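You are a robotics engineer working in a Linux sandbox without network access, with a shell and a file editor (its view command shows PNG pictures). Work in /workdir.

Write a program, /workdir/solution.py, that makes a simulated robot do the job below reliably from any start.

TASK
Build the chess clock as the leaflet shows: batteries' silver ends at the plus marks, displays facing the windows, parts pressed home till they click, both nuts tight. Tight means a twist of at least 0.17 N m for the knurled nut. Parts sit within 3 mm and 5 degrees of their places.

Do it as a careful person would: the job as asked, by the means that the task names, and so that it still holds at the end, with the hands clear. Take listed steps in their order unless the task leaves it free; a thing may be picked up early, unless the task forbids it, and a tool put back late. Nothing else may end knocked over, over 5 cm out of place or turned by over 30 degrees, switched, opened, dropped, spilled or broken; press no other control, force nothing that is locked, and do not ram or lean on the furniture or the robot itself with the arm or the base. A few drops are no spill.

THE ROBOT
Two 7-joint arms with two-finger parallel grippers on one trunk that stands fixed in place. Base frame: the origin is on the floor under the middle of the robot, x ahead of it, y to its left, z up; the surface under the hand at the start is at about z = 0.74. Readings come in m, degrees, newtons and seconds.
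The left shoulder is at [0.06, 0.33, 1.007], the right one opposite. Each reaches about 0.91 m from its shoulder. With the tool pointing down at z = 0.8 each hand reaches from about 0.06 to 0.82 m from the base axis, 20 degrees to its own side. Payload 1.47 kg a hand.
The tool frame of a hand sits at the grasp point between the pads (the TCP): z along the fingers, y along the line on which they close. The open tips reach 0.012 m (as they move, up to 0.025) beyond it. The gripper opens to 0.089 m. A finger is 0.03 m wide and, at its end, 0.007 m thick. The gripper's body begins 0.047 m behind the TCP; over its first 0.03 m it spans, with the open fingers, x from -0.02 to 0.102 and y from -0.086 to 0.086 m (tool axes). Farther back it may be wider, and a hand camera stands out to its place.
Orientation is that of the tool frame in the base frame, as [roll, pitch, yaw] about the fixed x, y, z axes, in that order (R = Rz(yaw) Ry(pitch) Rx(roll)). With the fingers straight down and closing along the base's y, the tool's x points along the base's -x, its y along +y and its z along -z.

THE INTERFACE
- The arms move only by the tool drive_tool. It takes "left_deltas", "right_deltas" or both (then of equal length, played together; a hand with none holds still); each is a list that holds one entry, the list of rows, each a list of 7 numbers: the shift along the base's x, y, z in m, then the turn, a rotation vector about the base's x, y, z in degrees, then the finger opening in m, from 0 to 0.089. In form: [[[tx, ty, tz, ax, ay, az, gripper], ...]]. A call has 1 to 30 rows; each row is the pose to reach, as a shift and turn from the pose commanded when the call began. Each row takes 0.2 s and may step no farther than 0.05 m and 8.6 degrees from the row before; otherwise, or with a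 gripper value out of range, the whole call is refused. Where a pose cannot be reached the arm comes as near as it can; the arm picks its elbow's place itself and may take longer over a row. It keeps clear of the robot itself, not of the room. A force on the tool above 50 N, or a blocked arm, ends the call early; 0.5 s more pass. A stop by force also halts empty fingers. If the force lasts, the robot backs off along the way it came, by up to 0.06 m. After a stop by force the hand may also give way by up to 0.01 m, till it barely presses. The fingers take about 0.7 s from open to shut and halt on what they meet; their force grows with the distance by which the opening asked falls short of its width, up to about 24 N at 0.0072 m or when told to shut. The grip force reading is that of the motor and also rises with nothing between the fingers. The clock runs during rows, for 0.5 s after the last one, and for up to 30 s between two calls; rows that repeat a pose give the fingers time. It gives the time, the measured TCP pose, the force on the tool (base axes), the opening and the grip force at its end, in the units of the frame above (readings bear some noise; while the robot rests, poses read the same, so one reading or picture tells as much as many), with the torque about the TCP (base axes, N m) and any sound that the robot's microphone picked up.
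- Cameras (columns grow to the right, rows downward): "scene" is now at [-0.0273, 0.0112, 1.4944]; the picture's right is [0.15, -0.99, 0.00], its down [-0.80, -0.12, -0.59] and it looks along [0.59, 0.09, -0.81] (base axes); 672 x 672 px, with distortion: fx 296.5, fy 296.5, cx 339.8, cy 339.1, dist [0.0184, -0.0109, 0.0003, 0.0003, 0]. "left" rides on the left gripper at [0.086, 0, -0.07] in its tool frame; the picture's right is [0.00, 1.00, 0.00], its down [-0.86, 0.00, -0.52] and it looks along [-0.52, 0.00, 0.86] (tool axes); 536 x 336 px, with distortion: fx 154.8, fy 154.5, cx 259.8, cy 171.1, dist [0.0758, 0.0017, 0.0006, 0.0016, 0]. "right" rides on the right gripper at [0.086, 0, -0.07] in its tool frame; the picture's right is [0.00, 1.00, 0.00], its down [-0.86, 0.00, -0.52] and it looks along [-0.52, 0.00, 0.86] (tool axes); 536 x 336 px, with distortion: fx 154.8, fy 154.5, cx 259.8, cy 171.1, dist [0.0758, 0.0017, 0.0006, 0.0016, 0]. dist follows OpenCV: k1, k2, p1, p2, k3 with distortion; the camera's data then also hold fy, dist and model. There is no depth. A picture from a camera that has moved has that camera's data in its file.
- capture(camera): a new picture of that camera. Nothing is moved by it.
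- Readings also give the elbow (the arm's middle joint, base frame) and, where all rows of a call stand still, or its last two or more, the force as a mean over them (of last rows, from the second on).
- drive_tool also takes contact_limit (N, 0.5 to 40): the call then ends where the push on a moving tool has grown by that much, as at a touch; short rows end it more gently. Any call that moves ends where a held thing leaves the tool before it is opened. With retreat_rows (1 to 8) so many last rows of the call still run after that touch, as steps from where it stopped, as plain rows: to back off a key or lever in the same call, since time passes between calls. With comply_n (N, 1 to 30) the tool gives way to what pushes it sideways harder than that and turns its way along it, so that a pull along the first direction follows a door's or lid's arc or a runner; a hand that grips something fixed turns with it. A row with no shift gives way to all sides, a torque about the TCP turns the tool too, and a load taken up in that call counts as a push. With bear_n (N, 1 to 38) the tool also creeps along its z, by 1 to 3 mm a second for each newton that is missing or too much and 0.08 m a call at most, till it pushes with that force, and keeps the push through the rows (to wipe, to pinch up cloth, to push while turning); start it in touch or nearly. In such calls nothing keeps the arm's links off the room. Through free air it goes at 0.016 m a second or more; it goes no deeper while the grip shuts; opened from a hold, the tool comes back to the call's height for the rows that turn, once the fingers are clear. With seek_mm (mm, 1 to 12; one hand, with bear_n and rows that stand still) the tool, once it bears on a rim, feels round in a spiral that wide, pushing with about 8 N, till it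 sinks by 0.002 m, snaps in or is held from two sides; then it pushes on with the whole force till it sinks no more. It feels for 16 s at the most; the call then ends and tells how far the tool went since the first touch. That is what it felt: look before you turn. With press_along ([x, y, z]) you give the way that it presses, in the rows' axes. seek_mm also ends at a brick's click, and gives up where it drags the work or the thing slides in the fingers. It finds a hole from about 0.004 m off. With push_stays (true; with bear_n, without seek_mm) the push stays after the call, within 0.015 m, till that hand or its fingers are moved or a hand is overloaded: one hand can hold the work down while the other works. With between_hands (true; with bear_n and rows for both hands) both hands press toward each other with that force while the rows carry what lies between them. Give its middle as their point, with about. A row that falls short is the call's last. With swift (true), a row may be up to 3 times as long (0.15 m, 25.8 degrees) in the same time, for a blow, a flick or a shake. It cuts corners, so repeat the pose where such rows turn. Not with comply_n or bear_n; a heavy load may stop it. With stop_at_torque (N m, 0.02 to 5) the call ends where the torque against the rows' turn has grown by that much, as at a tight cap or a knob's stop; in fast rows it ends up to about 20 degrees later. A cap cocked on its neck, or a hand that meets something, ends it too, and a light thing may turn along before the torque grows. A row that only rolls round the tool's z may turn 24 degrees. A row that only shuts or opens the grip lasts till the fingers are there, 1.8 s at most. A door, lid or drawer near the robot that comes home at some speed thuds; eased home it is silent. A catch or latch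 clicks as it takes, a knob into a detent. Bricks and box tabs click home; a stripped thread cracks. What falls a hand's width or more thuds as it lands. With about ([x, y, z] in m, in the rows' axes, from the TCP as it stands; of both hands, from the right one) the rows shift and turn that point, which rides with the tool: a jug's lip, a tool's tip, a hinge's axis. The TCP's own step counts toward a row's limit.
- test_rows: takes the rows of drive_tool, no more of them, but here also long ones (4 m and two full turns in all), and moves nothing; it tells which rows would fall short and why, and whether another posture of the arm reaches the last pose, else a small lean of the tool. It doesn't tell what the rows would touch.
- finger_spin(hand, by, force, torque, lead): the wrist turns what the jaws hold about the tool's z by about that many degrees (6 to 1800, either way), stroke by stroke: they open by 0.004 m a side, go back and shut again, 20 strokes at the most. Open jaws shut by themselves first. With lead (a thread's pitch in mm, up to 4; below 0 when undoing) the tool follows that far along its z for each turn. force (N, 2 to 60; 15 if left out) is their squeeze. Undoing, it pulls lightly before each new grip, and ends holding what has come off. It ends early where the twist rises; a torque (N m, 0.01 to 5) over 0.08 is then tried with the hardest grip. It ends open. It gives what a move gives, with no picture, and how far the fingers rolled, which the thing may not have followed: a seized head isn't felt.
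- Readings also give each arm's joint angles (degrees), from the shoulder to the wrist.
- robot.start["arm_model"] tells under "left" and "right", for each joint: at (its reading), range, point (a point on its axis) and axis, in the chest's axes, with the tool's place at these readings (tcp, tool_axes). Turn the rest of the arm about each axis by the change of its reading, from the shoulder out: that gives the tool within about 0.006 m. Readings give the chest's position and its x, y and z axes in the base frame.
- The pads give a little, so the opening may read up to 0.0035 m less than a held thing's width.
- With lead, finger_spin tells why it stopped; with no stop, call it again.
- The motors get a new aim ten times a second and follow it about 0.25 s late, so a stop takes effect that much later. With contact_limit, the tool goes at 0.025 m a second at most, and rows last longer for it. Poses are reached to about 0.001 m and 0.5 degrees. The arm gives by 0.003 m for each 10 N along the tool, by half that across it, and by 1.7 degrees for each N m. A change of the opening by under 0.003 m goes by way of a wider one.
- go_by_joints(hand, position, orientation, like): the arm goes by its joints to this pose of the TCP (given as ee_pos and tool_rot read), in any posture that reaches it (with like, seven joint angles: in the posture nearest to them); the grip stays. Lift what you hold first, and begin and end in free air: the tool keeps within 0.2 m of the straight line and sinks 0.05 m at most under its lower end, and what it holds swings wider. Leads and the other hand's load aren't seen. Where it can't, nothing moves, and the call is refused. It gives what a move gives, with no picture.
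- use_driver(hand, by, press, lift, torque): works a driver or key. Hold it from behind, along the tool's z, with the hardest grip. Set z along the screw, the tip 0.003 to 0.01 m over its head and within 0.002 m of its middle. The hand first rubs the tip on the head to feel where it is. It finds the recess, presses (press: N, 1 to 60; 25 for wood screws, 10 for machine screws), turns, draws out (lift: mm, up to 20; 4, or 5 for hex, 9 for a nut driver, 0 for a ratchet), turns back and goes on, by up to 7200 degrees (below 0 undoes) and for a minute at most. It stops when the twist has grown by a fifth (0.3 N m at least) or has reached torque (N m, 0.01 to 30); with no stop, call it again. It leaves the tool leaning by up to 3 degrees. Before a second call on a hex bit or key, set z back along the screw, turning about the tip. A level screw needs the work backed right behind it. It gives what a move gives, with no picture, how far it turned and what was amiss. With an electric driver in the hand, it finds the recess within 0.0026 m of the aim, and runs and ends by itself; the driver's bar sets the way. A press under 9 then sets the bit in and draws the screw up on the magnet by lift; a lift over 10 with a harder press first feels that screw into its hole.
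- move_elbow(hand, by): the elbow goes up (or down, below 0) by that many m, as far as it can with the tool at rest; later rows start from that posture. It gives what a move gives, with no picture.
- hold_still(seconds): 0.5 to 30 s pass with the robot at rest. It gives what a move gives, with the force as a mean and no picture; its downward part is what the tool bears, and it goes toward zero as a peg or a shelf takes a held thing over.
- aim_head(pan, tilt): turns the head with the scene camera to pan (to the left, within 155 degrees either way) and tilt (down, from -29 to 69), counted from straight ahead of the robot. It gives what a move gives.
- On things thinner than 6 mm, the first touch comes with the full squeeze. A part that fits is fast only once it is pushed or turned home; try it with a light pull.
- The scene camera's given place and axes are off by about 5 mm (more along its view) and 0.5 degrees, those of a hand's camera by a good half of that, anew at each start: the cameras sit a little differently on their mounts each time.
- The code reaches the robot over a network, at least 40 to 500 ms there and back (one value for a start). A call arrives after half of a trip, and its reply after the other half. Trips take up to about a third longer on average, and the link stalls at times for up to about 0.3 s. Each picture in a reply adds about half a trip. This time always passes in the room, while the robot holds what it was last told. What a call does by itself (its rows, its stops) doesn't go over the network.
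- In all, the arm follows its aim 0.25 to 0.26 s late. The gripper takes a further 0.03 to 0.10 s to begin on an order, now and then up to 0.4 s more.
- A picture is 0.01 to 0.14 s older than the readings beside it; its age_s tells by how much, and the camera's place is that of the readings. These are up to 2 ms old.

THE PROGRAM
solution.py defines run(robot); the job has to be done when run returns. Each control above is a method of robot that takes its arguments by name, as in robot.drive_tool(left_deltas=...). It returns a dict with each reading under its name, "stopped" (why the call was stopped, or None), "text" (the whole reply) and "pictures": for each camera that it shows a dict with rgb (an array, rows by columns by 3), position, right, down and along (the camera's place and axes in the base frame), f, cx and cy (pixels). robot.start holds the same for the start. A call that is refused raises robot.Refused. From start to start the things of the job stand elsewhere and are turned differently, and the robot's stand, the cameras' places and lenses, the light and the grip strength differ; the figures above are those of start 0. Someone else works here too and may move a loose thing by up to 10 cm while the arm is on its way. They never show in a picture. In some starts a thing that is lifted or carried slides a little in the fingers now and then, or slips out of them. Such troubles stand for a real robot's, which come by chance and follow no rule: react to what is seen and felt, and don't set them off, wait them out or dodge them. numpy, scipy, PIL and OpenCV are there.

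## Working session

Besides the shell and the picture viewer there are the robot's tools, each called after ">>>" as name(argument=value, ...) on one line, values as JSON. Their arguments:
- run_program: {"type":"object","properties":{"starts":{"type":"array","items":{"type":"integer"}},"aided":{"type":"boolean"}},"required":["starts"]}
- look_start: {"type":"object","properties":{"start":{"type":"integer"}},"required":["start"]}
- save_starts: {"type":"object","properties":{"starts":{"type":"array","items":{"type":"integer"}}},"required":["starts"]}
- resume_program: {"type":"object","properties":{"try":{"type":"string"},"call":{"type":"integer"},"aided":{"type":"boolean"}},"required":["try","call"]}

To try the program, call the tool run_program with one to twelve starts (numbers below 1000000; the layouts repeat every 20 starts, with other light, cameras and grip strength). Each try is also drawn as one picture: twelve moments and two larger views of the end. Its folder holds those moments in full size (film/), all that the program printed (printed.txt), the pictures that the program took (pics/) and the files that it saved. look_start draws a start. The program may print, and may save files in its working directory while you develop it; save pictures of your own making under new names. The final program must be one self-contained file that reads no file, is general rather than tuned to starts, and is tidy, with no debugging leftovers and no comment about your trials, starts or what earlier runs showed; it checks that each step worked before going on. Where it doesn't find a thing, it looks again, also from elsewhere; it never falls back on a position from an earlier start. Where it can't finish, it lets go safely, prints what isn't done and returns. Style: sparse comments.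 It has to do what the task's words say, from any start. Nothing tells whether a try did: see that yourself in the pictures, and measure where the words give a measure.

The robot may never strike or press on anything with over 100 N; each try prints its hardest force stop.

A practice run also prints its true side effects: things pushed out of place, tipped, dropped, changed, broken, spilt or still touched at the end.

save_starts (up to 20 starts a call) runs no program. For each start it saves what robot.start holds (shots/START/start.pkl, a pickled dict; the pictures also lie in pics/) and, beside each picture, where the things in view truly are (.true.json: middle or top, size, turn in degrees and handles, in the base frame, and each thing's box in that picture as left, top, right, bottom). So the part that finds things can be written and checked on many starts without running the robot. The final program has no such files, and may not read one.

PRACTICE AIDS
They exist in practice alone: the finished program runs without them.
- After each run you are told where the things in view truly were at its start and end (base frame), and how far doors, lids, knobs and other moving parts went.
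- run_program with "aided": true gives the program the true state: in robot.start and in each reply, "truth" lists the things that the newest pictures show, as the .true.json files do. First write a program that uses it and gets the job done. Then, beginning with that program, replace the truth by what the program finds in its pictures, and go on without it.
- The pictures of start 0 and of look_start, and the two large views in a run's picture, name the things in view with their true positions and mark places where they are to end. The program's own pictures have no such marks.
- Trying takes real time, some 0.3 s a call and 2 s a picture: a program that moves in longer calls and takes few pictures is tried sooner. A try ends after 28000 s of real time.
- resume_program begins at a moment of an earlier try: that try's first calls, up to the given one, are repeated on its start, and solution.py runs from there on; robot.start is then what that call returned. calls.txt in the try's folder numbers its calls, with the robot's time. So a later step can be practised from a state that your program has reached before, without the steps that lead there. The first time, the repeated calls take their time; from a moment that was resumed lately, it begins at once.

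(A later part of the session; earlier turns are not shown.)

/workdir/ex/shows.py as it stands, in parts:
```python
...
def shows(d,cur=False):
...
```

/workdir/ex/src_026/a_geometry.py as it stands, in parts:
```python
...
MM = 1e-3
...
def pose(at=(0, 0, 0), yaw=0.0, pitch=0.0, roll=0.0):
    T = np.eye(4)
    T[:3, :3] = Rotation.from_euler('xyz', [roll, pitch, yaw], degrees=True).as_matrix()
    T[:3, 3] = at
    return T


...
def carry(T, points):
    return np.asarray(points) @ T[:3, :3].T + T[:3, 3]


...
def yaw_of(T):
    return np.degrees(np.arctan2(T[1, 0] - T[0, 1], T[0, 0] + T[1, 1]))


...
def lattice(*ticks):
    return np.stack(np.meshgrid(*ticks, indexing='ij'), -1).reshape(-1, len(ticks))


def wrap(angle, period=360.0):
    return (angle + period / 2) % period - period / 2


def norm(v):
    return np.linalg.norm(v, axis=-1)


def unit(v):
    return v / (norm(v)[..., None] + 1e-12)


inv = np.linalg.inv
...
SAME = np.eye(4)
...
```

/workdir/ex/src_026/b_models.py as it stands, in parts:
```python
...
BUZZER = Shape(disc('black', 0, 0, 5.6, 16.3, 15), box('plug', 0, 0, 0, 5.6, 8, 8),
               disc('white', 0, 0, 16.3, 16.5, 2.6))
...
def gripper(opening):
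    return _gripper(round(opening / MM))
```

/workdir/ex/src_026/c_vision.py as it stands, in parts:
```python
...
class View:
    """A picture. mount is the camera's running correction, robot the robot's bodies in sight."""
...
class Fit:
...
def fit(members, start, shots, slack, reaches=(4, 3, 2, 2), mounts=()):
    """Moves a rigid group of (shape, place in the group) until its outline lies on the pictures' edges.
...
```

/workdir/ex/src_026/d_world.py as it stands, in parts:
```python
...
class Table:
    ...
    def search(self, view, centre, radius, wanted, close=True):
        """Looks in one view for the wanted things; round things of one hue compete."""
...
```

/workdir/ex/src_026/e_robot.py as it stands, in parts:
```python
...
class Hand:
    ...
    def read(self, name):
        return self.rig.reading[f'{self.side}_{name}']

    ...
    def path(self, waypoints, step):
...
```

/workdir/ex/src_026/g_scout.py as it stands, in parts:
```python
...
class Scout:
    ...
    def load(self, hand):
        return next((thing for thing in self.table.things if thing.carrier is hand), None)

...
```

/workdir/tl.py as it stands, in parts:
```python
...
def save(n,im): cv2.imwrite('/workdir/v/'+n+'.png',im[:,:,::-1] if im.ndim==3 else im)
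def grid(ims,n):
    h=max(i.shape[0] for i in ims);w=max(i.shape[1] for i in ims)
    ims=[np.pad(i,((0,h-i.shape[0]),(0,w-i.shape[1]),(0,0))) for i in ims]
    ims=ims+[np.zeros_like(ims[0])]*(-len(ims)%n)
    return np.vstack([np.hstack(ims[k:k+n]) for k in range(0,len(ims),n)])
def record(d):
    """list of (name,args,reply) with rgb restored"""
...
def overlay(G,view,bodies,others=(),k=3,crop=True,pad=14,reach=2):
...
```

>>> run_program(starts=[1045,1042,1049,1052,1039,1027,1020,1021,1023,1028,1030,1031])

```text
start 1045: the program ran to its end; ended at 1437 s after 514 calls; force stops 0; side effects: none; picture: runs/026_start1045/film.png
truly, at the start (base frame, m): window panel middle [0.659, 0.201, 0.769], turned -81.0 degrees; long panel middle [0.709, 0.208, 0.769], turned -81.0 degrees; short panel middle [0.602, 0.245, 0.769], turned -81.0 degrees; short panel middle [0.618, 0.142, 0.769], turned -81.0 degrees; top panel middle [0.687, -0.358, 0.749], turned 11.0 degrees; timer module middle [0.483, -0.109, 0.747], turned 10.0 degrees; buzzer middle [0.54, -0.158, 0.748], turned -34.0 degrees; battery middle [0.548, 0.216, 0.747], turned 85.0 degrees; display module middle [0.462, 0.127, 0.762], turned -102.0 degrees; battery middle [0.713, 0.032, 0.747], turned 46.0 degrees; display module middle [0.444, 0.043, 0.762], turned -102.0 degrees; knurled nut middle [0.533, -0.412, 0.746], turned 3.0 degrees; knurled nut middle [0.593, -0.493, 0.746], turned 5.0 degrees; large button middle [0.638, -0.253, 0.748], turned -179.0 degrees; large button middle [0.446, -0.434, 0.748], turned 155.0 degrees; small button middle [0.483, -0.288, 0.748], turned 11.0 degrees
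truly, at the end (base frame, m): window panel middle [0.594, -0.099, 0.775], turned -89.0 degrees; short panel middle [0.634, -0.184, 0.775], turned 1.0 degrees; short panel middle [0.631, -0.012, 0.775], turned 1.0 degrees; top panel middle [0.633, -0.097, 0.809], turned -89.0 degrees; display module middle [0.603, -0.142, 0.771], turned -90.0 degrees; display module middle [0.602, -0.054, 0.771], turned -90.0 degrees; knurled nut middle [0.672, -0.01, 0.811], turned -33.0 degrees; knurled nut middle [0.673, -0.184, 0.811], turned 27.0 degrees; large button middle [0.632, -0.046, 0.815], turned 167.0 degrees; large button middle [0.633, -0.15, 0.815], turned -129.0 degrees; small button middle [0.602, -0.098, 0.815], turned 12.0 degrees; small button middle [0.662, -0.098, 0.815], turned 88.0 degrees
[513] DONE red button board 632.67 -98.01 740.18 0.00 0.00 0.49 
The clock is built.

start 1042: the program ran to its end; ended at 1453 s after 534 calls; force stops 0; side effects: none; picture: runs/026_start1042/film.png
truly, at the start (base frame, m): window panel middle [0.721, 0.281, 0.769], turned -76.0 degrees; long panel middle [0.77, 0.293, 0.769], turned -76.0 degrees; short panel middle [0.66, 0.32, 0.769], turned -76.0 degrees; short panel middle [0.685, 0.219, 0.769], turned -76.0 degrees; top panel middle [0.802, -0.186, 0.749], turned -4.0 degrees; timer module middle [0.707, -0.086, 0.747], turned 14.0 degrees; buzzer middle [0.73, 0.047, 0.748], turned 133.0 degrees; battery middle [0.498, 0.302, 0.747], turned 160.0 degrees; display module middle [0.469, 0.197, 0.762], turned -83.0 degrees; battery middle [0.513, 0.024, 0.747], turned 118.0 degrees; display module middle [0.479, 0.111, 0.762], turned -83.0 degrees; knurled nut middle [0.457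, -0.287, 0.746], turned -121.0 degrees; knurled nut middle [0.476, -0.358, 0.746], turned -117.0 degrees; large button middle [0.519, -0.109, 0.748], turned 136.0 degrees; large button middle [0.43, -0.111, 0.748], turned -63.0 degrees; small button middle [0.533, -0.43, 0.748], turned 29.0 degrees
truly, at the end (base frame, m): window panel middle [0.594, 0.052, 0.775], turned -89.0 degrees; short panel middle [0.636, -0.033, 0.775], turned 1.0 degrees; top panel middle [0.633, 0.053, 0.809], turned -88.0 degrees; display module middle [0.604, 0.008, 0.771], turned -89.0 degrees; display module middle [0.602, 0.096, 0.771], turned -89.0 degrees; knurled nut middle [0.675, -0.033, 0.811], turned -82.0 degrees; knurled nut middle [0.671, 0.141, 0.811], turned -92.0 degrees; large button middle [0.632, 0.105, 0.815], turned 120.0 degrees; large button middle [0.634, 0.001, 0.815], turned -32.0 degrees; small button middle [0.603, 0.053, 0.815], turned 45.0 degrees; small button middle [0.663, 0.054, 0.815], turned -73.0 degrees; battery holder middle [0.485, 0.4, 0.743], turned -90.0 degrees
[532] DONE red button board 632.85 52.86 739.84 0.00 0.00 1.30 
The clock is built.

start 1049: the program ran to its end; ended at 1610 s after 518 calls; force stops 0; side effects: none; picture: runs/026_start1049/film.png
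truly, at the start (base frame, m): window panel middle [0.65, 0.265, 0.769], turned -103.0 degrees; long panel middle [0.699, 0.254, 0.769], turned -103.0 degrees; short panel middle [0.613, 0.327, 0.769], turned -103.0 degrees; short panel middle [0.59, 0.225, 0.769], turned -103.0 degrees; top panel middle [0.792, -0.205, 0.749], turned 67.0 degrees; timer module middle [0.609, -0.126, 0.747], turned 16.0 degrees; buzzer middle [0.541, -0.012, 0.748], turned -20.0 degrees; battery middle [0.451, 0.059, 0.747], turned 137.0 degrees; display module middle [0.531, 0.282, 0.762], turned -90.0 degrees; battery middle [0.539, 0.47, 0.747], turned -19.0 degrees; display module middle [0.531, 0.196, 0.762], turned -90.0 degrees; knurled nut middle [0.442, -0.217, 0.746], turned 74.0 degrees; knurled nut middle [0.582, -0.303, 0.746], turned -7.0 degrees; large button middle [0.775, 0.102, 0.748], turned 62.0 degrees; large button middle [0.827, -0.032, 0.748], turned -13.0 degrees; small button middle [0.607, -0.185, 0.748], turned 41.0 degrees
truly, at the end (base frame, m): window panel middle [0.598, 0.052, 0.775], turned 91.0 degrees; long panel middle [0.676, 0.052, 0.775], turned 91.0 degrees; short panel middle [0.639, -0.034, 0.775], turned -179.0 degrees; top panel middle [0.638, 0.052, 0.809], turned -89.0 degrees; display module middle [0.608, 0.007, 0.771], turned -89.0 degrees; display module middle [0.606, 0.095, 0.771], turned -88.0 degrees; knurled nut middle [0.675, 0.139, 0.811], turned 84.0 degrees; knurled nut middle [0.679, -0.035, 0.811], turned -1.0 degrees; large button middle [0.636, 0.104, 0.815], turned 109.0 degrees; large button middle [0.638, 0.0, 0.815], turned 3.0 degrees; small button middle [0.607, 0.051, 0.815], turned 27.0 degrees; small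 button middle [0.667, 0.052, 0.815], turned 33.0 degrees; battery holder middle [0.485, 0.4, 0.743], turned -90.0 degrees
[516] DONE red button board 637.33 51.85 740.00 0.00 0.00 1.08 
The clock is built.

start 1052: the program ran to its end; ended at 2069 s after 691 calls; force stops 0; side effects: none; picture: runs/026_start1052/film.png
truly, at the start (base frame, m): window panel middle [0.751, 0.28, 0.769], turned -85.0 degrees; long panel middle [0.8, 0.285, 0.769], turned -85.0 degrees; short panel middle [0.696, 0.328, 0.769], turned -85.0 degrees; short panel middle [0.705, 0.224, 0.769], turned -85.0 degrees; top panel middle [0.696, -0.397, 0.749], turned -88.0 degrees; timer module middle [0.754, -0.047, 0.747], turned -83.0 degrees; buzzer middle [0.508, -0.3, 0.748], turned 31.0 degrees; battery middle [0.469, 0.262, 0.747], turned -177.0 degrees; display module middle [0.529, 0.194, 0.762], turned -82.0 degrees; battery middle [0.591, 0.355, 0.747], turned 145.0 degrees; display module middle [0.541, 0.109, 0.762], turned -82.0 degrees; knurled nut middle [0.49, -0.356, 0.746], turned 30.0 degrees; knurled nut middle [0.54, -0.357, 0.746], turned -82.0 degrees; large button middle [0.558, -0.522, 0.748], turned -106.0 degrees; large button middle [0.509, -0.004, 0.748], turned -39.0 degrees; small button middle [0.543, -0.1, 0.748], turned 42.0 degrees
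truly, at the end (base frame, m): window panel middle [0.597, 0.001, 0.775], turned -90.0 degrees; long panel middle [0.674, 0.003, 0.775], turned -90.0 degrees; short panel middle [0.636, -0.083, 0.775], turned 0.0 degrees; top panel middle [0.636, 0.003, 0.809], turned -90.0 degrees; display module middle [0.606, -0.041, 0.771], turned -90.0 degrees; display module middle [0.605, 0.046, 0.771], turned -90.0 degrees; knurled nut middle [0.676, -0.084, 0.811], turned 27.0 degrees; knurled nut middle [0.675, 0.09, 0.811], turned -62.0 degrees; large button middle [0.635, 0.055, 0.815], turned -30.0 degrees; large button middle [0.636, -0.049, 0.815], turned -8.0 degrees; small button middle [0.606, 0.003, 0.815], turned -2.0 degrees; small button middle [0.666, 0.003, 0.815], turned 161.0 degrees; battery holder middle [0.505, 0.319, 0.743], turned -79.0 degrees
[689] DONE red button board 635.65 3.07 739.67 0.00 0.00 0.31 
The clock is built.

start 1039: the program ran to its end; ended at 1552 s after 535 calls; force stops 0; side effects: none; picture: runs/026_start1039/film.png
truly, at the start (base frame, m): window panel middle [0.659, 0.256, 0.769], turned -98.0 degrees; long panel middle [0.709, 0.248, 0.769], turned -98.0 degrees; short panel middle [0.618, 0.314, 0.769], turned -98.0 degrees; short panel middle [0.602, 0.211, 0.769], turned -98.0 degrees; top panel middle [0.671, -0.455, 0.749], turned -160.0 degrees; timer module middle [0.767, -0.3, 0.747], turned -56.0 degrees; buzzer middle [0.501, -0.128, 0.748], turned -55.0 degrees; battery middle [0.571, 0.118, 0.747], turned -150.0 degrees; display module middle [0.493, 0.177, 0.762], turned -101.0 degrees; battery middle [0.772, 0.032, 0.747], turned 179.0 degrees; display module middle [0.476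, 0.092, 0.762], turned -101.0 degrees; knurled nut middle [0.477, -0.305, 0.746], turned 39.0 degrees; knurled nut middle [0.523, -0.388, 0.746], turned 95.0 degrees; large button middle [0.594, -0.309, 0.748], turned -133.0 degrees; large button middle [0.684, -0.21, 0.748], turned 43.0 degrees; small button middle [0.515, -0.232, 0.748], turned -151.0 degrees
truly, at the end (base frame, m): window panel middle [0.597, -0.047, 0.775], turned 90.0 degrees; long panel middle [0.674, -0.048, 0.775], turned 90.0 degrees; short panel middle [0.635, -0.133, 0.775], turned 180.0 degrees; top panel middle [0.636, -0.048, 0.809], turned -90.0 degrees; display module middle [0.605, -0.092, 0.771], turned -90.0 degrees; display module middle [0.605, -0.004, 0.771], turned -90.0 degrees; knurled nut middle [0.675, -0.135, 0.811], turned 42.0 degrees; knurled nut middle [0.675, 0.039, 0.811], turned 71.0 degrees; large button middle [0.635, 0.004, 0.815], turned -73.0 degrees; large button middle [0.635, -0.1, 0.815], turned 133.0 degrees; small button middle [0.605, -0.048, 0.815], turned -167.0 degrees; small button middle [0.665, -0.048, 0.815], turned 123.0 degrees; battery holder middle [0.485, 0.3, 0.743], turned -90.0 degrees
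[534] DONE red button board 634.86 -47.57 740.72 0.00 0.00 -0.11 
The clock is built.

start 1027: the program ran to its end; ended at 1265 s after 483 calls; force stops 0; side effects: none; picture: runs/026_start1027/film.png
truly, at the start (base frame, m): window panel middle [0.567, 0.214, 0.769], turned -92.0 degrees; long panel middle [0.617, 0.212, 0.769], turned -92.0 degrees; short panel middle [0.519, 0.267, 0.769], turned -92.0 degrees; short panel middle [0.515, 0.163, 0.769], turned -92.0 degrees; top panel middle [0.66, -0.273, 0.749], turned 64.0 degrees; timer module middle [0.472, -0.309, 0.747], turned 38.0 degrees; buzzer middle [0.709, -0.048, 0.748], turned 133.0 degrees; battery middle [0.677, 0.139, 0.747], turned 173.0 degrees; display module middle [0.432, 0.132, 0.762], turned -95.0 degrees; battery middle [0.741, 0.048, 0.747], turned -22.0 degrees; display module middle [0.425, 0.046, 0.762], turned -95.0 degrees; knurled nut middle [0.502, -0.413, 0.746], turned 119.0 degrees; knurled nut middle [0.413, -0.418, 0.746], turned 98.0 degrees; large button middle [0.663, 0.072, 0.748], turned 100.0 degrees; large button middle [0.724, -0.126, 0.748], turned -51.0 degrees; small button middle [0.47, -0.122, 0.748], turned 18.0 degrees
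truly, at the end (base frame, m): window panel middle [0.544, -0.049, 0.775], turned -88.0 degrees; short panel middle [0.587, -0.134, 0.775], turned 2.0 degrees; top panel middle [0.583, -0.047, 0.809], turned -88.0 degrees; display module middle [0.555, -0.094, 0.771], turned -88.0 degrees; display module middle [0.552, -0.006, 0.771], turned -88.0 degrees; knurled nut middle [0.627, -0.134, 0.811], turned 142.0 degrees; knurled nut middle [0.62, 0.04, 0.811], turned 58.0 degrees; large button middle [0.581, 0.004, 0.815], turned 41.0 degrees; large button middle [0.585, -0.1, 0.815], turned -49.0 degrees; small button middle [0.553, -0.049, 0.815], turned -11.0 degrees; small button middle [0.613, -0.047, 0.815], turned 17.0 degrees; battery holder middle [0.435, 0.3, 0.743], turned -90.0 degrees
[482] DONE red button board 583.11 -47.95 740.07 0.00 0.00 2.11 
The clock is built.

start 1020: the program ran to its end; ended at 1410 s after 559 calls; force stops 0; side effects: none; picture: runs/026_start1020/film.png
truly, at the start (base frame, m): window panel middle [0.575, 0.405, 0.769], turned -106.0 degrees; long panel middle [0.623, 0.391, 0.769], turned -106.0 degrees; short panel middle [0.541, 0.469, 0.769], turned -106.0 degrees; short panel middle [0.512, 0.369, 0.769], turned -106.0 degrees; top panel middle [0.553, -0.177, 0.749], turned -131.0 degrees; timer module middle [0.602, -0.32, 0.747], turned -145.0 degrees; buzzer middle [0.41, 0.296, 0.748], turned -109.0 degrees; battery middle [0.399, 0.242, 0.747], turned -91.0 degrees; display module middle [0.332, 0.336, 0.762], turned -96.0 degrees; battery middle [0.414, 0.557, 0.747], turned 112.0 degrees; display module middle [0.323, 0.251, 0.762], turned -96.0 degrees; knurled nut middle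 [0.38, -0.126, 0.746], turned -55.0 degrees; knurled nut middle [0.391, -0.344, 0.746], turned 54.0 degrees; large button middle [0.401, 0.083, 0.748], turned 116.0 degrees; large button middle [0.652, 0.122, 0.748], turned -139.0 degrees; small button middle [0.398, 0.014, 0.748], turned 22.0 degrees
truly, at the end (base frame, m): window panel middle [0.445, 0.1, 0.775], turned 90.0 degrees; short panel middle [0.484, 0.015, 0.775], turned -180.0 degrees; top panel middle [0.484, 0.102, 0.809], turned -90.0 degrees; display module middle [0.454, 0.056, 0.771], turned -90.0 degrees; display module middle [0.454, 0.144, 0.772], turned -90.0 degrees; knurled nut middle [0.523, 0.188, 0.811], turned 14.0 degrees; knurled nut middle [0.525, 0.014, 0.811], turned 100.0 degrees; large button middle [0.484, 0.153, 0.815], turned -139.0 degrees; large button middle [0.484, 0.049, 0.815], turned -64.0 degrees; small button middle [0.454, 0.1, 0.815], turned 37.0 degrees; small button middle [0.514, 0.101, 0.815], turned 111.0 degrees; battery holder middle [0.335, 0.45, 0.743], turned -90.0 degrees; display holder middle [0.327, 0.294, 0.744], turned -96.0 degrees; panel rack middle [0.574, 0.405, 0.748], turned -106.0 degrees
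The clock is built.
   [558] go_by_ l {'hand': 'left', 'position': [0.4545, 0.1001, 0.9799], 'orientation': [-179.7, -0.1, 0.7], 'like': [30.233844904395628, 10, 0, 100, 0, 75, 30.934106704448]} F[-0.4, 0.4, 0.4] w0.0207

start 1021: the program ran to its end; ended at 1569 s after 546 calls; force stops 0; side effects: none; picture: runs/026_start1021/film.png
truly, at the start (base frame, m): window panel middle [0.514, 0.148, 0.769], turned -95.0 degrees; long panel middle [0.563, 0.144, 0.769], turned -95.0 degrees; short panel middle [0.469, 0.205, 0.769], turned -95.0 degrees; short panel middle [0.459, 0.101, 0.769], turned -95.0 degrees; top panel middle [0.55, -0.535, 0.749], turned 76.0 degrees; timer module middle [0.4, -0.155, 0.747], turned -158.0 degrees; buzzer middle [0.362, -0.545, 0.748], turned -42.0 degrees; battery middle [0.318, 0.002, 0.747], turned 11.0 degrees; display module middle [0.363, 0.159, 0.762], turned -97.0 degrees; battery middle [0.398, 0.241, 0.747], turned -35.0 degrees; display module middle [0.352, 0.074, 0.762], turned -97.0 degrees; knurled nut middle [0.447, -0.316, 0.746], turned 159.0 degrees; knurled nut middle [0.403, -0.425, 0.746], turned -64.0 degrees; large button middle [0.41, -0.257, 0.748], turned -70.0 degrees; large button middle [0.328, -0.197, 0.748], turned 125.0 degrees; small button middle [0.593, -0.223, 0.748], turned 136.0 degrees
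truly, at the end (base frame, m): window panel middle [0.444, -0.101, 0.775], turned -94.0 degrees; long panel middle [0.521, -0.106, 0.775], turned -94.0 degrees; short panel middle [0.477, -0.19, 0.775], turned -4.0 degrees; short panel middle [0.488, -0.018, 0.775], turned -4.0 degrees; top panel middle [0.483, -0.104, 0.809], turned -94.0 degrees; timer module middle [0.482, -0.117, 0.759], turned -93.0 degrees; buzzer middle [0.484, -0.08, 0.761], turned 173.0 degrees; battery middle [0.507, -0.147, 0.759], turned -94.0 degrees; display module middle [0.45, -0.146, 0.771], turned -94.0 degrees; battery middle [0.513, -0.064, 0.759], turned -94.0 degrees; display module middle [0.456, -0.058, 0.771], turned -94.0 degrees; knurled nut middle [0.528, -0.019, 0.811], turned 98.0 degrees; knurled nut middle [0.517, -0.193, 0.811], turned -56.0 degrees; large button middle [0.486, -0.052, 0.815], turned -27.0 degrees; large button middle [0.479, -0.156, 0.815], turned 152.0 degrees; small button middle [0.453, -0.102, 0.815], turned -167.0 degrees
[545] DONE red button board 482.76 -104.30 739.69 0.00 0.00 -3.84 
The clock is built.

start 1023: the program ran to its end; ended at 1636 s after 598 calls; force stops 0; side effects: none; picture: runs/026_start1023/film.png
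truly, at the start (base frame, m): window panel middle [0.576, 0.32, 0.769], turned -72.0 degrees; long panel middle [0.623, 0.336, 0.769], turned -72.0 degrees; short panel middle [0.512, 0.353, 0.769], turned -72.0 degrees; short panel middle [0.545, 0.255, 0.769], turned -72.0 degrees; top panel middle [0.566, -0.152, 0.749], turned -173.0 degrees; timer module middle [0.449, -0.002, 0.747], turned 129.0 degrees; buzzer middle [0.372, -0.416, 0.748], turned -46.0 degrees; battery middle [0.355, 0.474, 0.747], turned -32.0 degrees; display module middle [0.356, 0.276, 0.762], turned -95.0 degrees; battery middle [0.439, 0.159, 0.747], turned 164.0 degrees; display module middle [0.349, 0.191, 0.762], turned -95.0 degrees; knurled nut middle [0.39, -0.276, 0.746], turned -179.0 degrees; knurled nut middle [0.38, -0.113, 0.746], turned 152.0 degrees; large button middle [0.395, 0.007, 0.748], turned -20.0 degrees; large button middle [0.449, -0.344, 0.748], turned 81.0 degrees; small button middle [0.378, -0.321, 0.748], turned -140.0 degrees
truly, at the end (base frame, m): window panel middle [0.496, 0.048, 0.775], turned -89.0 degrees; long panel middle [0.574, 0.049, 0.775], turned -90.0 degrees; short panel middle [0.536, -0.037, 0.775], turned 1.0 degrees; top panel middle [0.535, 0.05, 0.809], turned -89.0 degrees; display module middle [0.506, 0.004, 0.771], turned -90.0 degrees; display module middle [0.505, 0.093, 0.772], turned -90.0 degrees; knurled nut middle [0.576, -0.038, 0.811], turned -166.0 degrees; knurled nut middle [0.574, 0.136, 0.811], turned 55.0 degrees; large button middle [0.535, 0.101, 0.815], turned -35.0 degrees; large button middle [0.536, -0.003, 0.815], turned 141.0 degrees; small button middle [0.505, 0.049, 0.815], turned -140.0 degrees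; small button middle [0.565, 0.049, 0.815], turned -49.0 degrees; battery holder middle [0.385, 0.4, 0.743], turned -90.0 degrees; display holder middle [0.352, 0.233, 0.744], turned -95.0 degrees; panel rack middle [0.576, 0.32, 0.748], turned -72.0 degrees
[596] DONE red button board 535.27 49.07 739.88 0.00 0.00 0.44 
The clock is built.

start 1028: the program ran to its end; ended at 1447 s after 513 calls; force stops 0; side effects: none; picture: runs/026_start1028/film.png
truly, at the start (base frame, m): window panel middle [0.585, 0.204, 0.769], turned -74.0 degrees; long panel middle [0.633, 0.218, 0.769], turned -74.0 degrees; short panel middle [0.523, 0.241, 0.769], turned -74.0 degrees; short panel middle [0.551, 0.141, 0.769], turned -74.0 degrees; top panel middle [0.582, -0.334, 0.749], turned -92.0 degrees; timer module middle [0.69, -0.303, 0.747], turned -48.0 degrees; buzzer middle [0.387, -0.407, 0.748], turned 78.0 degrees; battery middle [0.45, 0.385, 0.747], turned 109.0 degrees; display module middle [0.342, 0.139, 0.762], turned -81.0 degrees; battery middle [0.453, 0.077, 0.747], turned -123.0 degrees; display module middle [0.356, 0.054, 0.762], turned -81.0 degrees; knurled nut middle [0.477, -0.334, 0.746], turned -44.0 degrees; knurled nut middle [0.469, -0.425, 0.746], turned -121.0 degrees; large button middle [0.401, -0.308, 0.748], turned 91.0 degrees; large button middle [0.593, -0.521, 0.748], turned -8.0 degrees; small button middle [0.685, -0.168, 0.748], turned 123.0 degrees
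truly, at the end (base frame, m): window panel middle [0.497, -0.051, 0.775], turned -91.0 degrees; long panel middle [0.575, -0.055, 0.775], turned -91.0 degrees; short panel middle [0.534, -0.138, 0.775], turned -1.0 degrees; short panel middle [0.537, 0.033, 0.775], turned -1.0 degrees; top panel middle [0.537, -0.054, 0.809], turned -91.0 degrees; timer module middle [0.536, -0.067, 0.759], turned 89.0 degrees; buzzer middle [0.536, -0.029, 0.761], turned 89.0 degrees; battery middle [0.563, -0.095, 0.759], turned -91.0 degrees; display module middle [0.505, -0.096, 0.771], turned -91.0 degrees; battery middle [0.564, -0.011, 0.759], turned -91.0 degrees; display module middle [0.507, -0.009, 0.771], turned -91.0 degrees; knurled nut middle [0.575, -0.141, 0.811], turned -40.0 degrees; knurled nut middle [0.578, 0.033, 0.811], turned -167.0 degrees; large button middle [0.537, -0.001, 0.815], turned 149.0 degrees; large button middle [0.535, -0.105, 0.815], turned 66.0 degrees; small button middle [0.506, -0.052, 0.815], turned -14.0 degrees
[512] DONE red button board 535.80 -53.19 740.18 0.00 0.00 -1.09 
The clock is built.

start 1030: the program ran to its end; ended at 1315 s after 494 calls; force stops 0; side effects: none; picture: runs/026_start1030/film.png
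truly, at the start (base frame, m): window panel middle [0.533, 0.283, 0.769], turned -89.0 degrees; long panel middle [0.583, 0.284, 0.769], turned -89.0 degrees; short panel middle [0.482, 0.334, 0.769], turned -89.0 degrees; short panel middle [0.485, 0.23, 0.769], turned -89.0 degrees; top panel middle [0.611, -0.23, 0.749], turned 92.0 degrees; timer module middle [0.689, 0.024, 0.747], turned 0.0 degrees; buzzer middle [0.323, 0.232, 0.748], turned 46.0 degrees; battery middle [0.574, 0.431, 0.747], turned -36.0 degrees; display module middle [0.384, 0.286, 0.762], turned -87.0 degrees; battery middle [0.692, 0.182, 0.747], turned -123.0 degrees; display module middle [0.388, 0.2, 0.762], turned -87.0 degrees; knurled nut middle [0.376, -0.097, 0.746], turned -60.0 degrees; knurled nut middle [0.484, -0.247, 0.746], turned -126.0 degrees; large button middle [0.39, 0.078, 0.748], turned 15.0 degrees; large button middle [0.565, -0.374, 0.748], turned -142.0 degrees; small button middle [0.732, -0.006, 0.748], turned 168.0 degrees
truly, at the end (base frame, m): window panel middle [0.501, 0.048, 0.775], turned -89.0 degrees; short panel middle [0.542, -0.037, 0.775], turned 1.0 degrees; top panel middle [0.541, 0.049, 0.809], turned -89.0 degrees; display module middle [0.511, 0.004, 0.771], turned -89.0 degrees; display module middle [0.509, 0.093, 0.771], turned -89.0 degrees; knurled nut middle [0.578, 0.137, 0.811], turned -140.0 degrees; knurled nut middle [0.581, -0.037, 0.811], turned -105.0 degrees; large button middle [0.539, 0.101, 0.815], turned -14.0 degrees; large button middle [0.541, -0.003, 0.815], turned -82.0 degrees; small button middle [0.51, 0.048, 0.815], turned 19.0 degrees; small button middle [0.57, 0.049, 0.815], turned -166.0 degrees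; battery holder middle [0.385, 0.4, 0.743], turned -90.0 degrees; display holder middle [0.386, 0.243, 0.744], turned -87.0 degrees; panel rack middle [0.533, 0.283, 0.748], turned -89.0 degrees
[492] DONE red button board 539.88 48.38 739.90 0.00 0.00 0.92 
The clock is built.

start 1031: the program ran to its end; ended at 1474 s after 563 calls; force stops 0; side effects: none; picture: runs/026_start1031/film.png
truly, at the start (base frame, m): window panel middle [0.51, 0.269, 0.769], turned -99.0 degrees; long panel middle [0.56, 0.261, 0.769], turned -99.0 degrees; short panel middle [0.469, 0.328, 0.769], turned -99.0 degrees; short panel middle [0.453, 0.226, 0.769], turned -99.0 degrees; top panel middle [0.69, -0.319, 0.749], turned 93.0 degrees; timer module middle [0.285, -0.021, 0.747], turned 82.0 degrees; buzzer middle [0.562, -0.112, 0.748], turned 18.0 degrees; battery middle [0.529, 0.115, 0.747], turned -165.0 degrees; display module middle [0.321, 0.144, 0.762], turned -85.0 degrees; battery middle [0.445, 0.086, 0.747], turned -161.0 degrees; display module middle [0.329, 0.059, 0.762], turned -85.0 degrees; knurled nut middle [0.359, -0.235, 0.746], turned -129.0 degrees; knurled nut middle [0.336, -0.532, 0.746], turned 94.0 degrees; large button middle [0.396, -0.085, 0.748], turned -145.0 degrees; large button middle [0.568, -0.178, 0.748], turned 168.0 degrees; small button middle [0.469, -0.227, 0.748], turned 84.0 degrees
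truly, at the end (base frame, m): window panel middle [0.445, -0.053, 0.775], turned 90.0 degrees; short panel middle [0.483, -0.139, 0.775], turned 180.0 degrees; top panel middle [0.484, -0.053, 0.809], turned -90.0 degrees; display module middle [0.454, -0.097, 0.771], turned -90.0 degrees; display module middle [0.454, -0.009, 0.771], turned -90.0 degrees; knurled nut middle [0.524, -0.14, 0.811], turned -140.0 degrees; knurled nut middle [0.524, 0.034, 0.811], turned 56.0 degrees; large button middle [0.484, -0.001, 0.815], turned -40.0 degrees; large button middle [0.484, -0.105, 0.815], turned -117.0 degrees; small button middle [0.454, -0.052, 0.815], turned 67.0 degrees; small button middle [0.514, -0.053, 0.815], turned -166.0 degrees; battery holder middle [0.335, 0.3, 0.743], turned -90.0 degrees; panel rack middle [0.51, 0.269, 0.748], turned -99.0 degrees
[562] DONE red button board 483.88 -52.93 740.50 0.00 0.00 -0.35 
The clock is built.
```

```bash
cd /workdir; mkdir -p keep/026 && cp -r runs/026_* keep/026/; M='LODGED\|NUDGE\|FEEL' ./ev 026 1045 1042 1049 1052 1039 1027 1020 1021 1023 1028 1030 1031
```

```text
== 1045
[81] SETDOWN buzzer [0.547 0.059 0.740] 8.537e-07 2.824
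[132] PLAN battery 3.02 RELAY
[145] SETDOWN battery [0.547 0.059 0.740] 0.0 5.641
== 1042
[338] PLAN top panel 3.97 RELAY
[349] SETDOWN top panel [ 0.586 -0.246 0.739] 0.0 1.911
[377] PLAN nut 1.0 RELAY
[386] SETDOWN nut [ 0.482 -0.182 0.739] 0.0 1.315e-05
== 1049
[87] FEEL [ 27.9 -27.9] 4.0
[309] PLAN top panel 5.47 RELAY
[320] SETDOWN top panel [ 0.683 -0.413 0.74 ] 0.0 1.996
== 1052
[76] SETDOWN buzzer [ 0.483 -0.135 0.739] 0.0 2.675
[77] TROUBLE buzzer it has left the fingers
[90] FOUND buzzer [ 0.498 -0.123 0.747] 0 
[122] FEEL [ 8. -18.7] 1.6
[128] PLAN timer 14.72 RELAY
[145] SETDOWN timer [ 0.507 -0.167 0.739] 0.0 3.529
[272] TROUBLE display it has left the fingers
[305] FOUND display [0.551 0.109 0.752] 90 
[320] HANDOVER display 
[327] taken 0.007
[406] TROUBLE short panel it has left the fingers
[419] FOUND short panel [0.708 0.225 0.768] 0 
[506] PLAN nut 1.05 RELAY
[517] SETDOWN nut [ 0.474 -0.141 0.739] 0.0 9.592e-07
== 1039
[132] PLAN battery 4.22 RELAY
[147] SETDOWN battery [ 0.506 -0.017 0.740] 0.0 4.216
[368] PLAN nut 1.04 RELAY
[380] SETDOWN nut [ 0.514 -0.041 0.740] 0.0 3.178e-08
== 1027
[86] FEEL [ 4.7 -8.4] 4.0
== 1020
[84] SETDOWN buzzer [ 0.444 -0.067 0.74 ] 0.0 2.667
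[385] TROUBLE nut it is not between the fingers
[389] TROUBLE nut it is not where it was
[392] FOUND nut [ 0.282 -0.112 0.746] 0 
== 1021
[82] TROUBLE buzzer it has left the fingers
[96] FOUND buzzer [ 0.410 -0.070 0.747] 90 
[114] HANDOVER buzzer 
[123] taken 0.014
[180] TROUBLE battery it is not between the fingers
[195] TROUBLE battery it has left the fingers
[212] FOUND battery [ 0.512 -0.058 0.764] 1 
[212] LODGED battery
== 1023
[74] TROUBLE buzzer it has left the fingers
[88] FOUND buzzer [ 0.438 -0.143 0.748] 0 
[110] SETDOWN buzzer [ 0.398 -0.190 0.739] 0.0 2.586
[126] FOUND buzzer [ 0.398 -0.190 0.748] 0 
[191] FEEL [ 28.1 -12.9] 4.9
== 1028
[70] TROUBLE buzzer it is not between the fingers
[74] TROUBLE buzzer it is not where it was
[93] SETDOWN buzzer [0.430 0.205 0.740] 0.0 2.608
[132] FEEL [ 28. -27.9] 3.6
== 1030
[88] SETDOWN buzzer [ 0.431 -0.182 0.739] 0.0 2.613
== 1031
[93] SETDOWN buzzer [ 0.332 -0.138 0.740] 0.0 2.562
[131] FEEL [ 15.9 -11.2] 2.6
[383] TROUBLE top panel it has moved in the fingers
```

```bash
cd /workdir; export X='go_by_\|option\|orient\|resolve\|settled'; ./sl 026 1021 123 146 190; echo ....; ./sl 026 1049 76 92 190; echo ....; ./sl 026 1027 76 92 190; echo ....; ./sl 026 1028 122 137 190
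```

```text
[123] taken 0.0149 -0.07 0.15 -0.07 0.20 0.19 -0.07 [0.4, -0.7, -0.1]
[128] hold buzzer 0.9 69 [0.5 0.1 0.2] [ 0. 0.02 -0. ] 
[133] plug 0.69 87 -0.40 0.10 -1.97 0.07 0.09 6.08
[136] onward True 1.8 False
[139] track board 0.92 1443 0.15 -0.15 0.02
[139] hold buzzer 0.86 58 [0.4 0.2 0.1] [ 0. 0.02 -0. ] 
 [141] l {cl: 2} F[0.3, 0.2, 0.9] w0.0149 r5: CONTACT
 [142] l seek F[-0.1, 0.4, 1.3] w0.0149 went: [-0.0003, 0.0014, -0.0046] | heard: snap | r3: sank; the commanded pose is now the measured one
[142] seek 0.44 0.44 0.12 -0.09 0.14 -0.15
[146] track board 0.92 1362 0.08 0.12 0.01
[146] verify buzzer 1.0 64 0.3
[146] DONE buzzer board 485.05 -100.42 739.69 0.00 0.00 -0.06 
[146] PLAN timer 3.45 ('right', 0.032, ([ 0.39, -0.16, 0.77, 173.78, -0. , 0. ]), '6.50 0.00 30.99 -0.00 -180.00 -0.00') 
....
[78] onward True 1.7 False
[81] track board 0.9 1397 -0.03 0.01 -0.02
[81] hold buzzer 0.85 61 [-0. 0.4 0.1] [ 0. 0.01 -0. ] 
 [83] l {cl: 2} F[-1.7, 0.2, 0.0] w0.0148 r7: CONTACT
 [84] l {'stop_at_torque': 0.03} F[-0.9, 0.8, 3.0] w0.0148 
 [86] l {'stop_at_torque': 0.03} F[0.8, 0.0, 2.2] w0.0148 
[87] FEEL [ 27.9 -27.9] 4.0
 [88] l seek F[-0.3, -0.8, 0.4] w0.0148 went: [-0.0004, 0.0001, -0.0008] | heard: snap | r3: sank; the commanded pose is now the measured one
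[88] seek -0.19 -0.09 0.50 -0.17 0.04 0.01
[92] track board 0.87 1327 0.53 0.13 -0.00 0.00 0.00 -0.09
[92] verify buzzer 1.0 71 0.3
[92] DONE buzzer board 635.68 50.29 740.00 0.00 0.00 -0.14 
[92] PLAN timer 3.62 ('right', 0.032, ([ 0.6 , -0.13, 0.77, 175.62, -0. , 0. ]), '6.50 0.00 30.99 -0.00 -180.00 -0.00') 
....
[77] onward True 2.2 False
[80] track board 0.88 696 -0.12 -0.30 -0.07
[80] hold buzzer 0.96 45 [-0.6 0.1 -0. ] [-0. 0.01 -0. ] 
 [83] r {'stop_at_torque': 0.03} F[-0.2, -0.8, 0.5] w0.0148 r7: the torque grew by the amount asked; the commanded pose is now the measured one
 [85] r {'stop_at_torque': 0.03} F[-0.5, -1.1, 0.5] w0.0148 r10: the torque grew by the amount asked; the commanded pose is now the measured one
[86] FEEL [ 4.7 -8.4] 4.0
 [87] r seek F[0.1, -0.4, -0.5] w0.0148 went: [0.0002, -0.0003, -0.0008] | heard: snap | r3: sank; the commanded pose is now the measured one
[87] seek 0.09 -0.10 0.57 0.12 0.00 0.02
[91] track board 0.87 803 -0.31 0.10 0.13
[91] verify buzzer 1.0 78 0.4
[91] DONE buzzer board 584.49 -50.11 740.07 0.00 0.00 -0.01 
[91] PLAN timer 3.47 ('right', 0.032, ([ 0.47, -0.31, 0.77, 215.37, -0. , 0. ]), '6.50 0.00 30.99 -0.00 -180.00 -0.00') 
....
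[123] onward True 1.5 False
[126] track board 0.89 1362 0.09 0.26 0.00
[126] hold buzzer 0.87 62 [0.7 0.5 0.2] [0. 0.01 0. ] 
 [129] l {'stop_at_torque': 0.03} F[0.4, 0.0, 1.9] w0.0148 
 [131] l {'stop_at_torque': 0.03} F[1.1, 0.8, 2.2] w0.0148 
[132] FEEL [ 28. -27.9] 3.6
 [133] l seek F[0.2, -0.1, 1.3] w0.0148 went: [-0.0001, 0.0001, -0.0007] | heard: snap | r3: sank; the commanded pose is now the measured one
[133] seek 0.05 -0.31 0.28 -0.17 -0.41 -0.02
[137] track board 0.87 1293 0.08 -0.24 -0.09
[137] verify buzzer 0.97 75 0.2
[137] DONE buzzer board 534.71 -50.52 740.18 0.00 0.00 -0.23 
[137] PLAN timer 4.04 ('right', 0.032, ([ 0.68, -0.3 , 0.77, 128.63, 0. , 0. ]), '6.50 0.00 30.99 -0.00 -180.00 -0.00') 
```

```bash
cd /workdir; for d in keep/02[456]/*; do echo "$(basename $d | cut -c10-): $(grep -h '  plug\|FEEL\|TROUBLE buzzer it has\|SETDOWN buzzer\|HANDOVER buzzer' $d/log.txt | awk '/plug/{y=$NF; if(y>45)y-=90; printf "p(%s,%s,%.1f) ",$3,$4,y} /FEEL/{$1="";printf "%s ",$0} /TROUBLE/{printf "drop "} /SETDOWN/{printf "set "} /HANDOVER/{printf "ho "}')"; done; python3 ex/shows.py keep/026/026_start1021,keep/026/026_start1052,keep/026/026_start1031,keep/026/026_start1028,keep/025/025_start1034,keep/025/025_start1037 'plug' 0 999 6 220
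```

```text
1000: p(0.9,90,11.9)  FEEL [ 13.7 -13.2] 2.6 
1001: p(0.84,89,-10.6) 
1003: p(0.83,87,-31.6) set p(0.8,88,0.8)  FEEL [ 14.7 -12.8] 2.2 
1005: p(0.92,88,34.7) set p(0.86,87,1.4)  FEEL [ 13.7 -14.2] 3.0 
1006: p(0.77,75,36.6) set p(0.87,89,11.2) 
1007: p(0.8,95,-16.7)  FEEL [ 14.1 -13.2] 3.7 
1008: drop p(0.97,87,10.1)  FEEL [ 14.6 -12.9] 4.5 
1009: p(0.86,99,10.2)  FEEL [ 27.9 -13. ] 3.5 
1010: p(0.93,91,-29.1) set p(0.81,111,0.4)  FEEL [ 13.8 -13.7] 3.5 
1011: p(0.93,91,34.0) set p(0.82,89,0.4)  FEEL [ 14.6 -13.2] 3.7 
1012: p(0.72,87,15.5)  FEEL [ 28.2 -27.6] 5.0 
1019: p(0.79,91,5.6) 
1022: p(0.99,86,-16.1)  FEEL [ 12.8 -11.9] 3.9 
1024: p(0.83,88,34.9) set p(0.72,87,-13.7)  FEEL [ 12.4 -14.9] 4.9 
1025: p(0.99,95,41.9) set p(0.93,85,1.6)  FEEL [ 14.1 -13.5] 2.8 
1026: p(0.78,81,-39.9) set p(0.87,87,0.4)  FEEL [ 14.4 -12.6] 3.4 
1029: p(0.99,88,11.8)  FEEL [ 28.2 -28. ] 5.1 
1032: drop ho p(0.98,85,-0.0) 
1033: p(0.9,88,-6.9) 
1034: p(0.97,87,41.5) set p(0.89,90,-0.6) 
1035: p(0.8,89,-34.5) set p(0.63,90,3.1) 
1036: p(0.71,89,9.3)  FEEL [ 15.7 -27.9] 4.5 
1037: p(0.8,90,44.2) set p(0.77,116,1.7)  FEEL [ 13.3 -13.6] 3.0 
1038: p(0.8,93,-10.6)  FEEL [ 13.3 -14.6] 2.6 
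1020: p(0.96,90,26.4) set p(0.86,88,-0.5) 
1021: drop ho p(0.69,87,6.1) 
1023: drop p(0.86,87,-22.5) set p(0.87,87,-25.4) set p(0.94,113,-18.4)  FEEL [ 28.1 -12.9] 4.9 
1027: p(0.79,71,-2.4)  FEEL [ 4.7 -8.4] 4.0 
1028: p(0.86,88,24.8) set p(0.97,88,-2.3)  FEEL [ 28. -27.9] 3.6 
1030: p(0.91,90,-28.1) set p(0.86,87,0.7) 
1031: p(1.0,88,-26.8) set p(0.81,88,1.9)  FEEL [ 15.9 -11.2] 2.6 
1039: p(0.86,88,5.8) 
1042: p(1.0,71,-16.5) 
1045: p(0.79,91,40.9) set p(0.68,87,3.1) 
1049: p(0.89,92,11.3)  FEEL [ 27.9 -27.9] 4.0 
1052: p(0.88,85,29.2) set drop p(0.78,89,-15.9)  FEEL [ 8. -18.7] 1.6 
```

View /workdir/v/a.png

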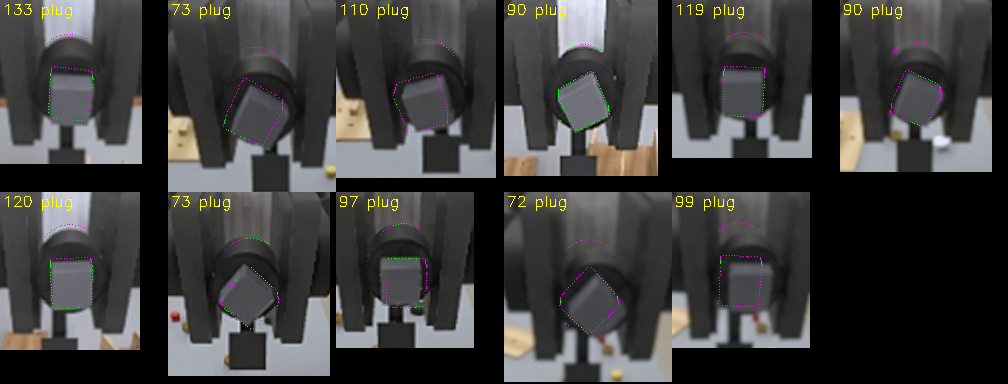

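```bash
cd /workdir; cat > ex/t_plug2.py <<'E'
import sys,glob,re,os,pickle;sys.path[:0]=['/workdir','/workdir/ex']
import numpy as np,tl
if not os.path.exists('ex/plugs.pkl'):
    out=[]
    for d in sorted(glob.glob('keep/02[456]/*')):
        f=open(d+'/shows.pkl','rb');L=open(d+'/log.txt').read();P=[]
        try:
            while True:
                x=pickle.load(f)
                if x[2]=='plug':P.append(x)
        except EOFError:pass
        rec=tl.record(d);m=re.search(r'FEEL \[(.*?)\]',L);e=None
        if m:
            a,b=map(float,m.group(1).split())
            if 22<a-b<32:e=(a+b)/2
        e={'1034':-.6,'1037':e,'1028':-.1,'1021':3.2}.get(d[-4:],e)
        for x in P:out.append((d[-4:],x,list(rec[x[1]][2]['pictures'].values())[0],e if x is P[-1] else None))
    pickle.dump(out,open('ex/plugs.pkl','wb'))
exec(tl.src());np.set_printoptions(precision=1,suppress=True,linewidth=200)
D=[]
for s,(n,vn,tag,given,mount,rob,b,o),p,e in pickle.load(open('ex/plugs.pkl','rb')):
    v=View(p,mount,[(gripper(w),U) for w,U in rob]);v.given=given;D.append((s,n,v,b[0][1],e))
if __name__=='__main__':
  ims=[]
  for s,n,v,T,e in D:
    if e is None:continue
    shots,slack=[(v,T,None)],np.array([0.002,0.002,0.002,0.3,0.3,20])
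    A=max((fit([(BUZZER,SAME)],pose(yaw=y),shots,slack,(5,4,3,3,2,2)) for y in range(-37,45,15)),key=Fit.weight)
    B=max((fit([(BUZZER,SAME)],pose(at,yaw_of(A.pose)+y),shots,slack,(3,3,2,2)) for y in (-4,4) for at in lattice([-.0015,0,.0015],[-.0015,0,.0015],[0])),key=Fit.weight)
    print(s,f'ref {e:5.1f} | A {wrap(yaw_of(A.pose),90):5.1f} {A.support:.2f} {A.count}',A.pose[:3,3]/MM,f'| B {wrap(yaw_of(B.pose),90):5.1f} {B.support:.2f} {B.count}',B.pose[:3,3]/MM,'obl',round(np.degrees(np.arccos(-unit(carry(inv(T),v.eye))[2]))),round(norm(carry(inv(T),v.eye))/MM))
    ims.append(tl.overlay(globals(),v,[(BUZZER,T@B.pose)],None,k=6,pad=2))
  tl.save('a',tl.grid(ims,6))
E
OMP_NUM_THREADS=1 python3 ex/t_plug2.py
```

```text
1000 ref   0.2 | A   1.2 0.91 87 [-0.  -0.3  0.4] | B   0.7 0.91 87 [-0.  -0.3  0.4] obl 24 62
1003 ref   0.9 | A   0.1 0.80 88 [-0.3  0.3  0.3] | B  -0.4 0.81 88 [-0.3  0.3  0.3] obl 22 61
1005 ref  -0.2 | A  -1.1 0.90 87 [-0.5  0.5  0.8] | B   0.4 0.86 87 [-0.6  0.4  0.6] obl 22 66
1007 ref   0.5 | A   0.2 0.81 95 [-0.  -0.8 -0.1] | B  -0.1 0.80 96 [-0.  -0.8 -0.1] obl 13 68
1008 ref   0.8 | A  -0.2 0.97 87 [-1.1 -0.6  1.1] | B   0.5 0.97 88 [-1.1 -0.7  1.2] obl 23 61
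1010 ref   0.1 | A   1.5 0.84 91 [-0.9  1.5  2.4] | B   1.2 0.86 92 [-0.9  1.6  2.5] obl 23 62
1011 ref   0.7 | A   0.7 0.83 89 [-1.2 -0.4  0.4] | B   0.6 0.83 88 [-1.2 -0.4  0.5] obl 22 68
1022 ref   0.5 | A  -0.4 1.00 86 [-0.3  0.7  0.2] | B  -0.2 1.00 86 [-0.4  0.7  0.3] obl 8 63
1024 ref  -1.2 | A  -0.1 0.72 87 [-1.1 -0.1  0.5] | B  -0.0 0.72 87 [-1.1 -0.   0.6] obl 23 60
1025 ref   0.3 | A  -0.3 0.94 86 [-0.9 -0.5  0.7] | B   0.2 0.93 85 [-0.9 -0.5  0.7] obl 21 68
1026 ref   0.9 | A  -1.2 0.87 87 [-0.5  0.3  0.2] | B  -0.8 0.90 87 [-0.6  0.4  0.5] obl 22 60
1034 ref  -0.6 | A  -0.1 0.89 90 [-0.2 -1.   0.8] | B   0.0 0.88 90 [-0.2 -1.   0.8] obl 26 65
1037 ref  -0.1 | A  -0.4 0.82 116 [-1.2  2.  -0.3] | B  -0.1 0.79 116 [-1.2  2.  -0.4] obl 21 66
1038 ref  -0.6 | A  -0.1 0.80 94 [ 0.4 -0.3 -0. ] | B   0.2 0.80 106 [ 0.5 -0.3 -0.4] obl 21 66
1021 ref   3.2 | A  -2.8 0.71 87 [-0.5  0.2 -1.7] | B  -2.6 0.68 87 [-0.8  0.3 -1.3] obl 22 65
1028 ref  -0.1 | A   0.3 0.95 88 [0.1 1.1 1.3] | B   0.1 0.95 91 [0.2 1.1 1.4] obl 22 66
1031 ref   2.4 | A  -0.1 0.80 88 [-0.4  0.8 -0.2] | B   0.2 0.81 88 [-0.4  0.8 -0.2] obl 24 65
1052 ref  -5.3 | A  -0.3 0.78 88 [1.  1.3 1. ] | B   0.3 0.76 88 [1.  1.3 1. ] obl 28 60
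```

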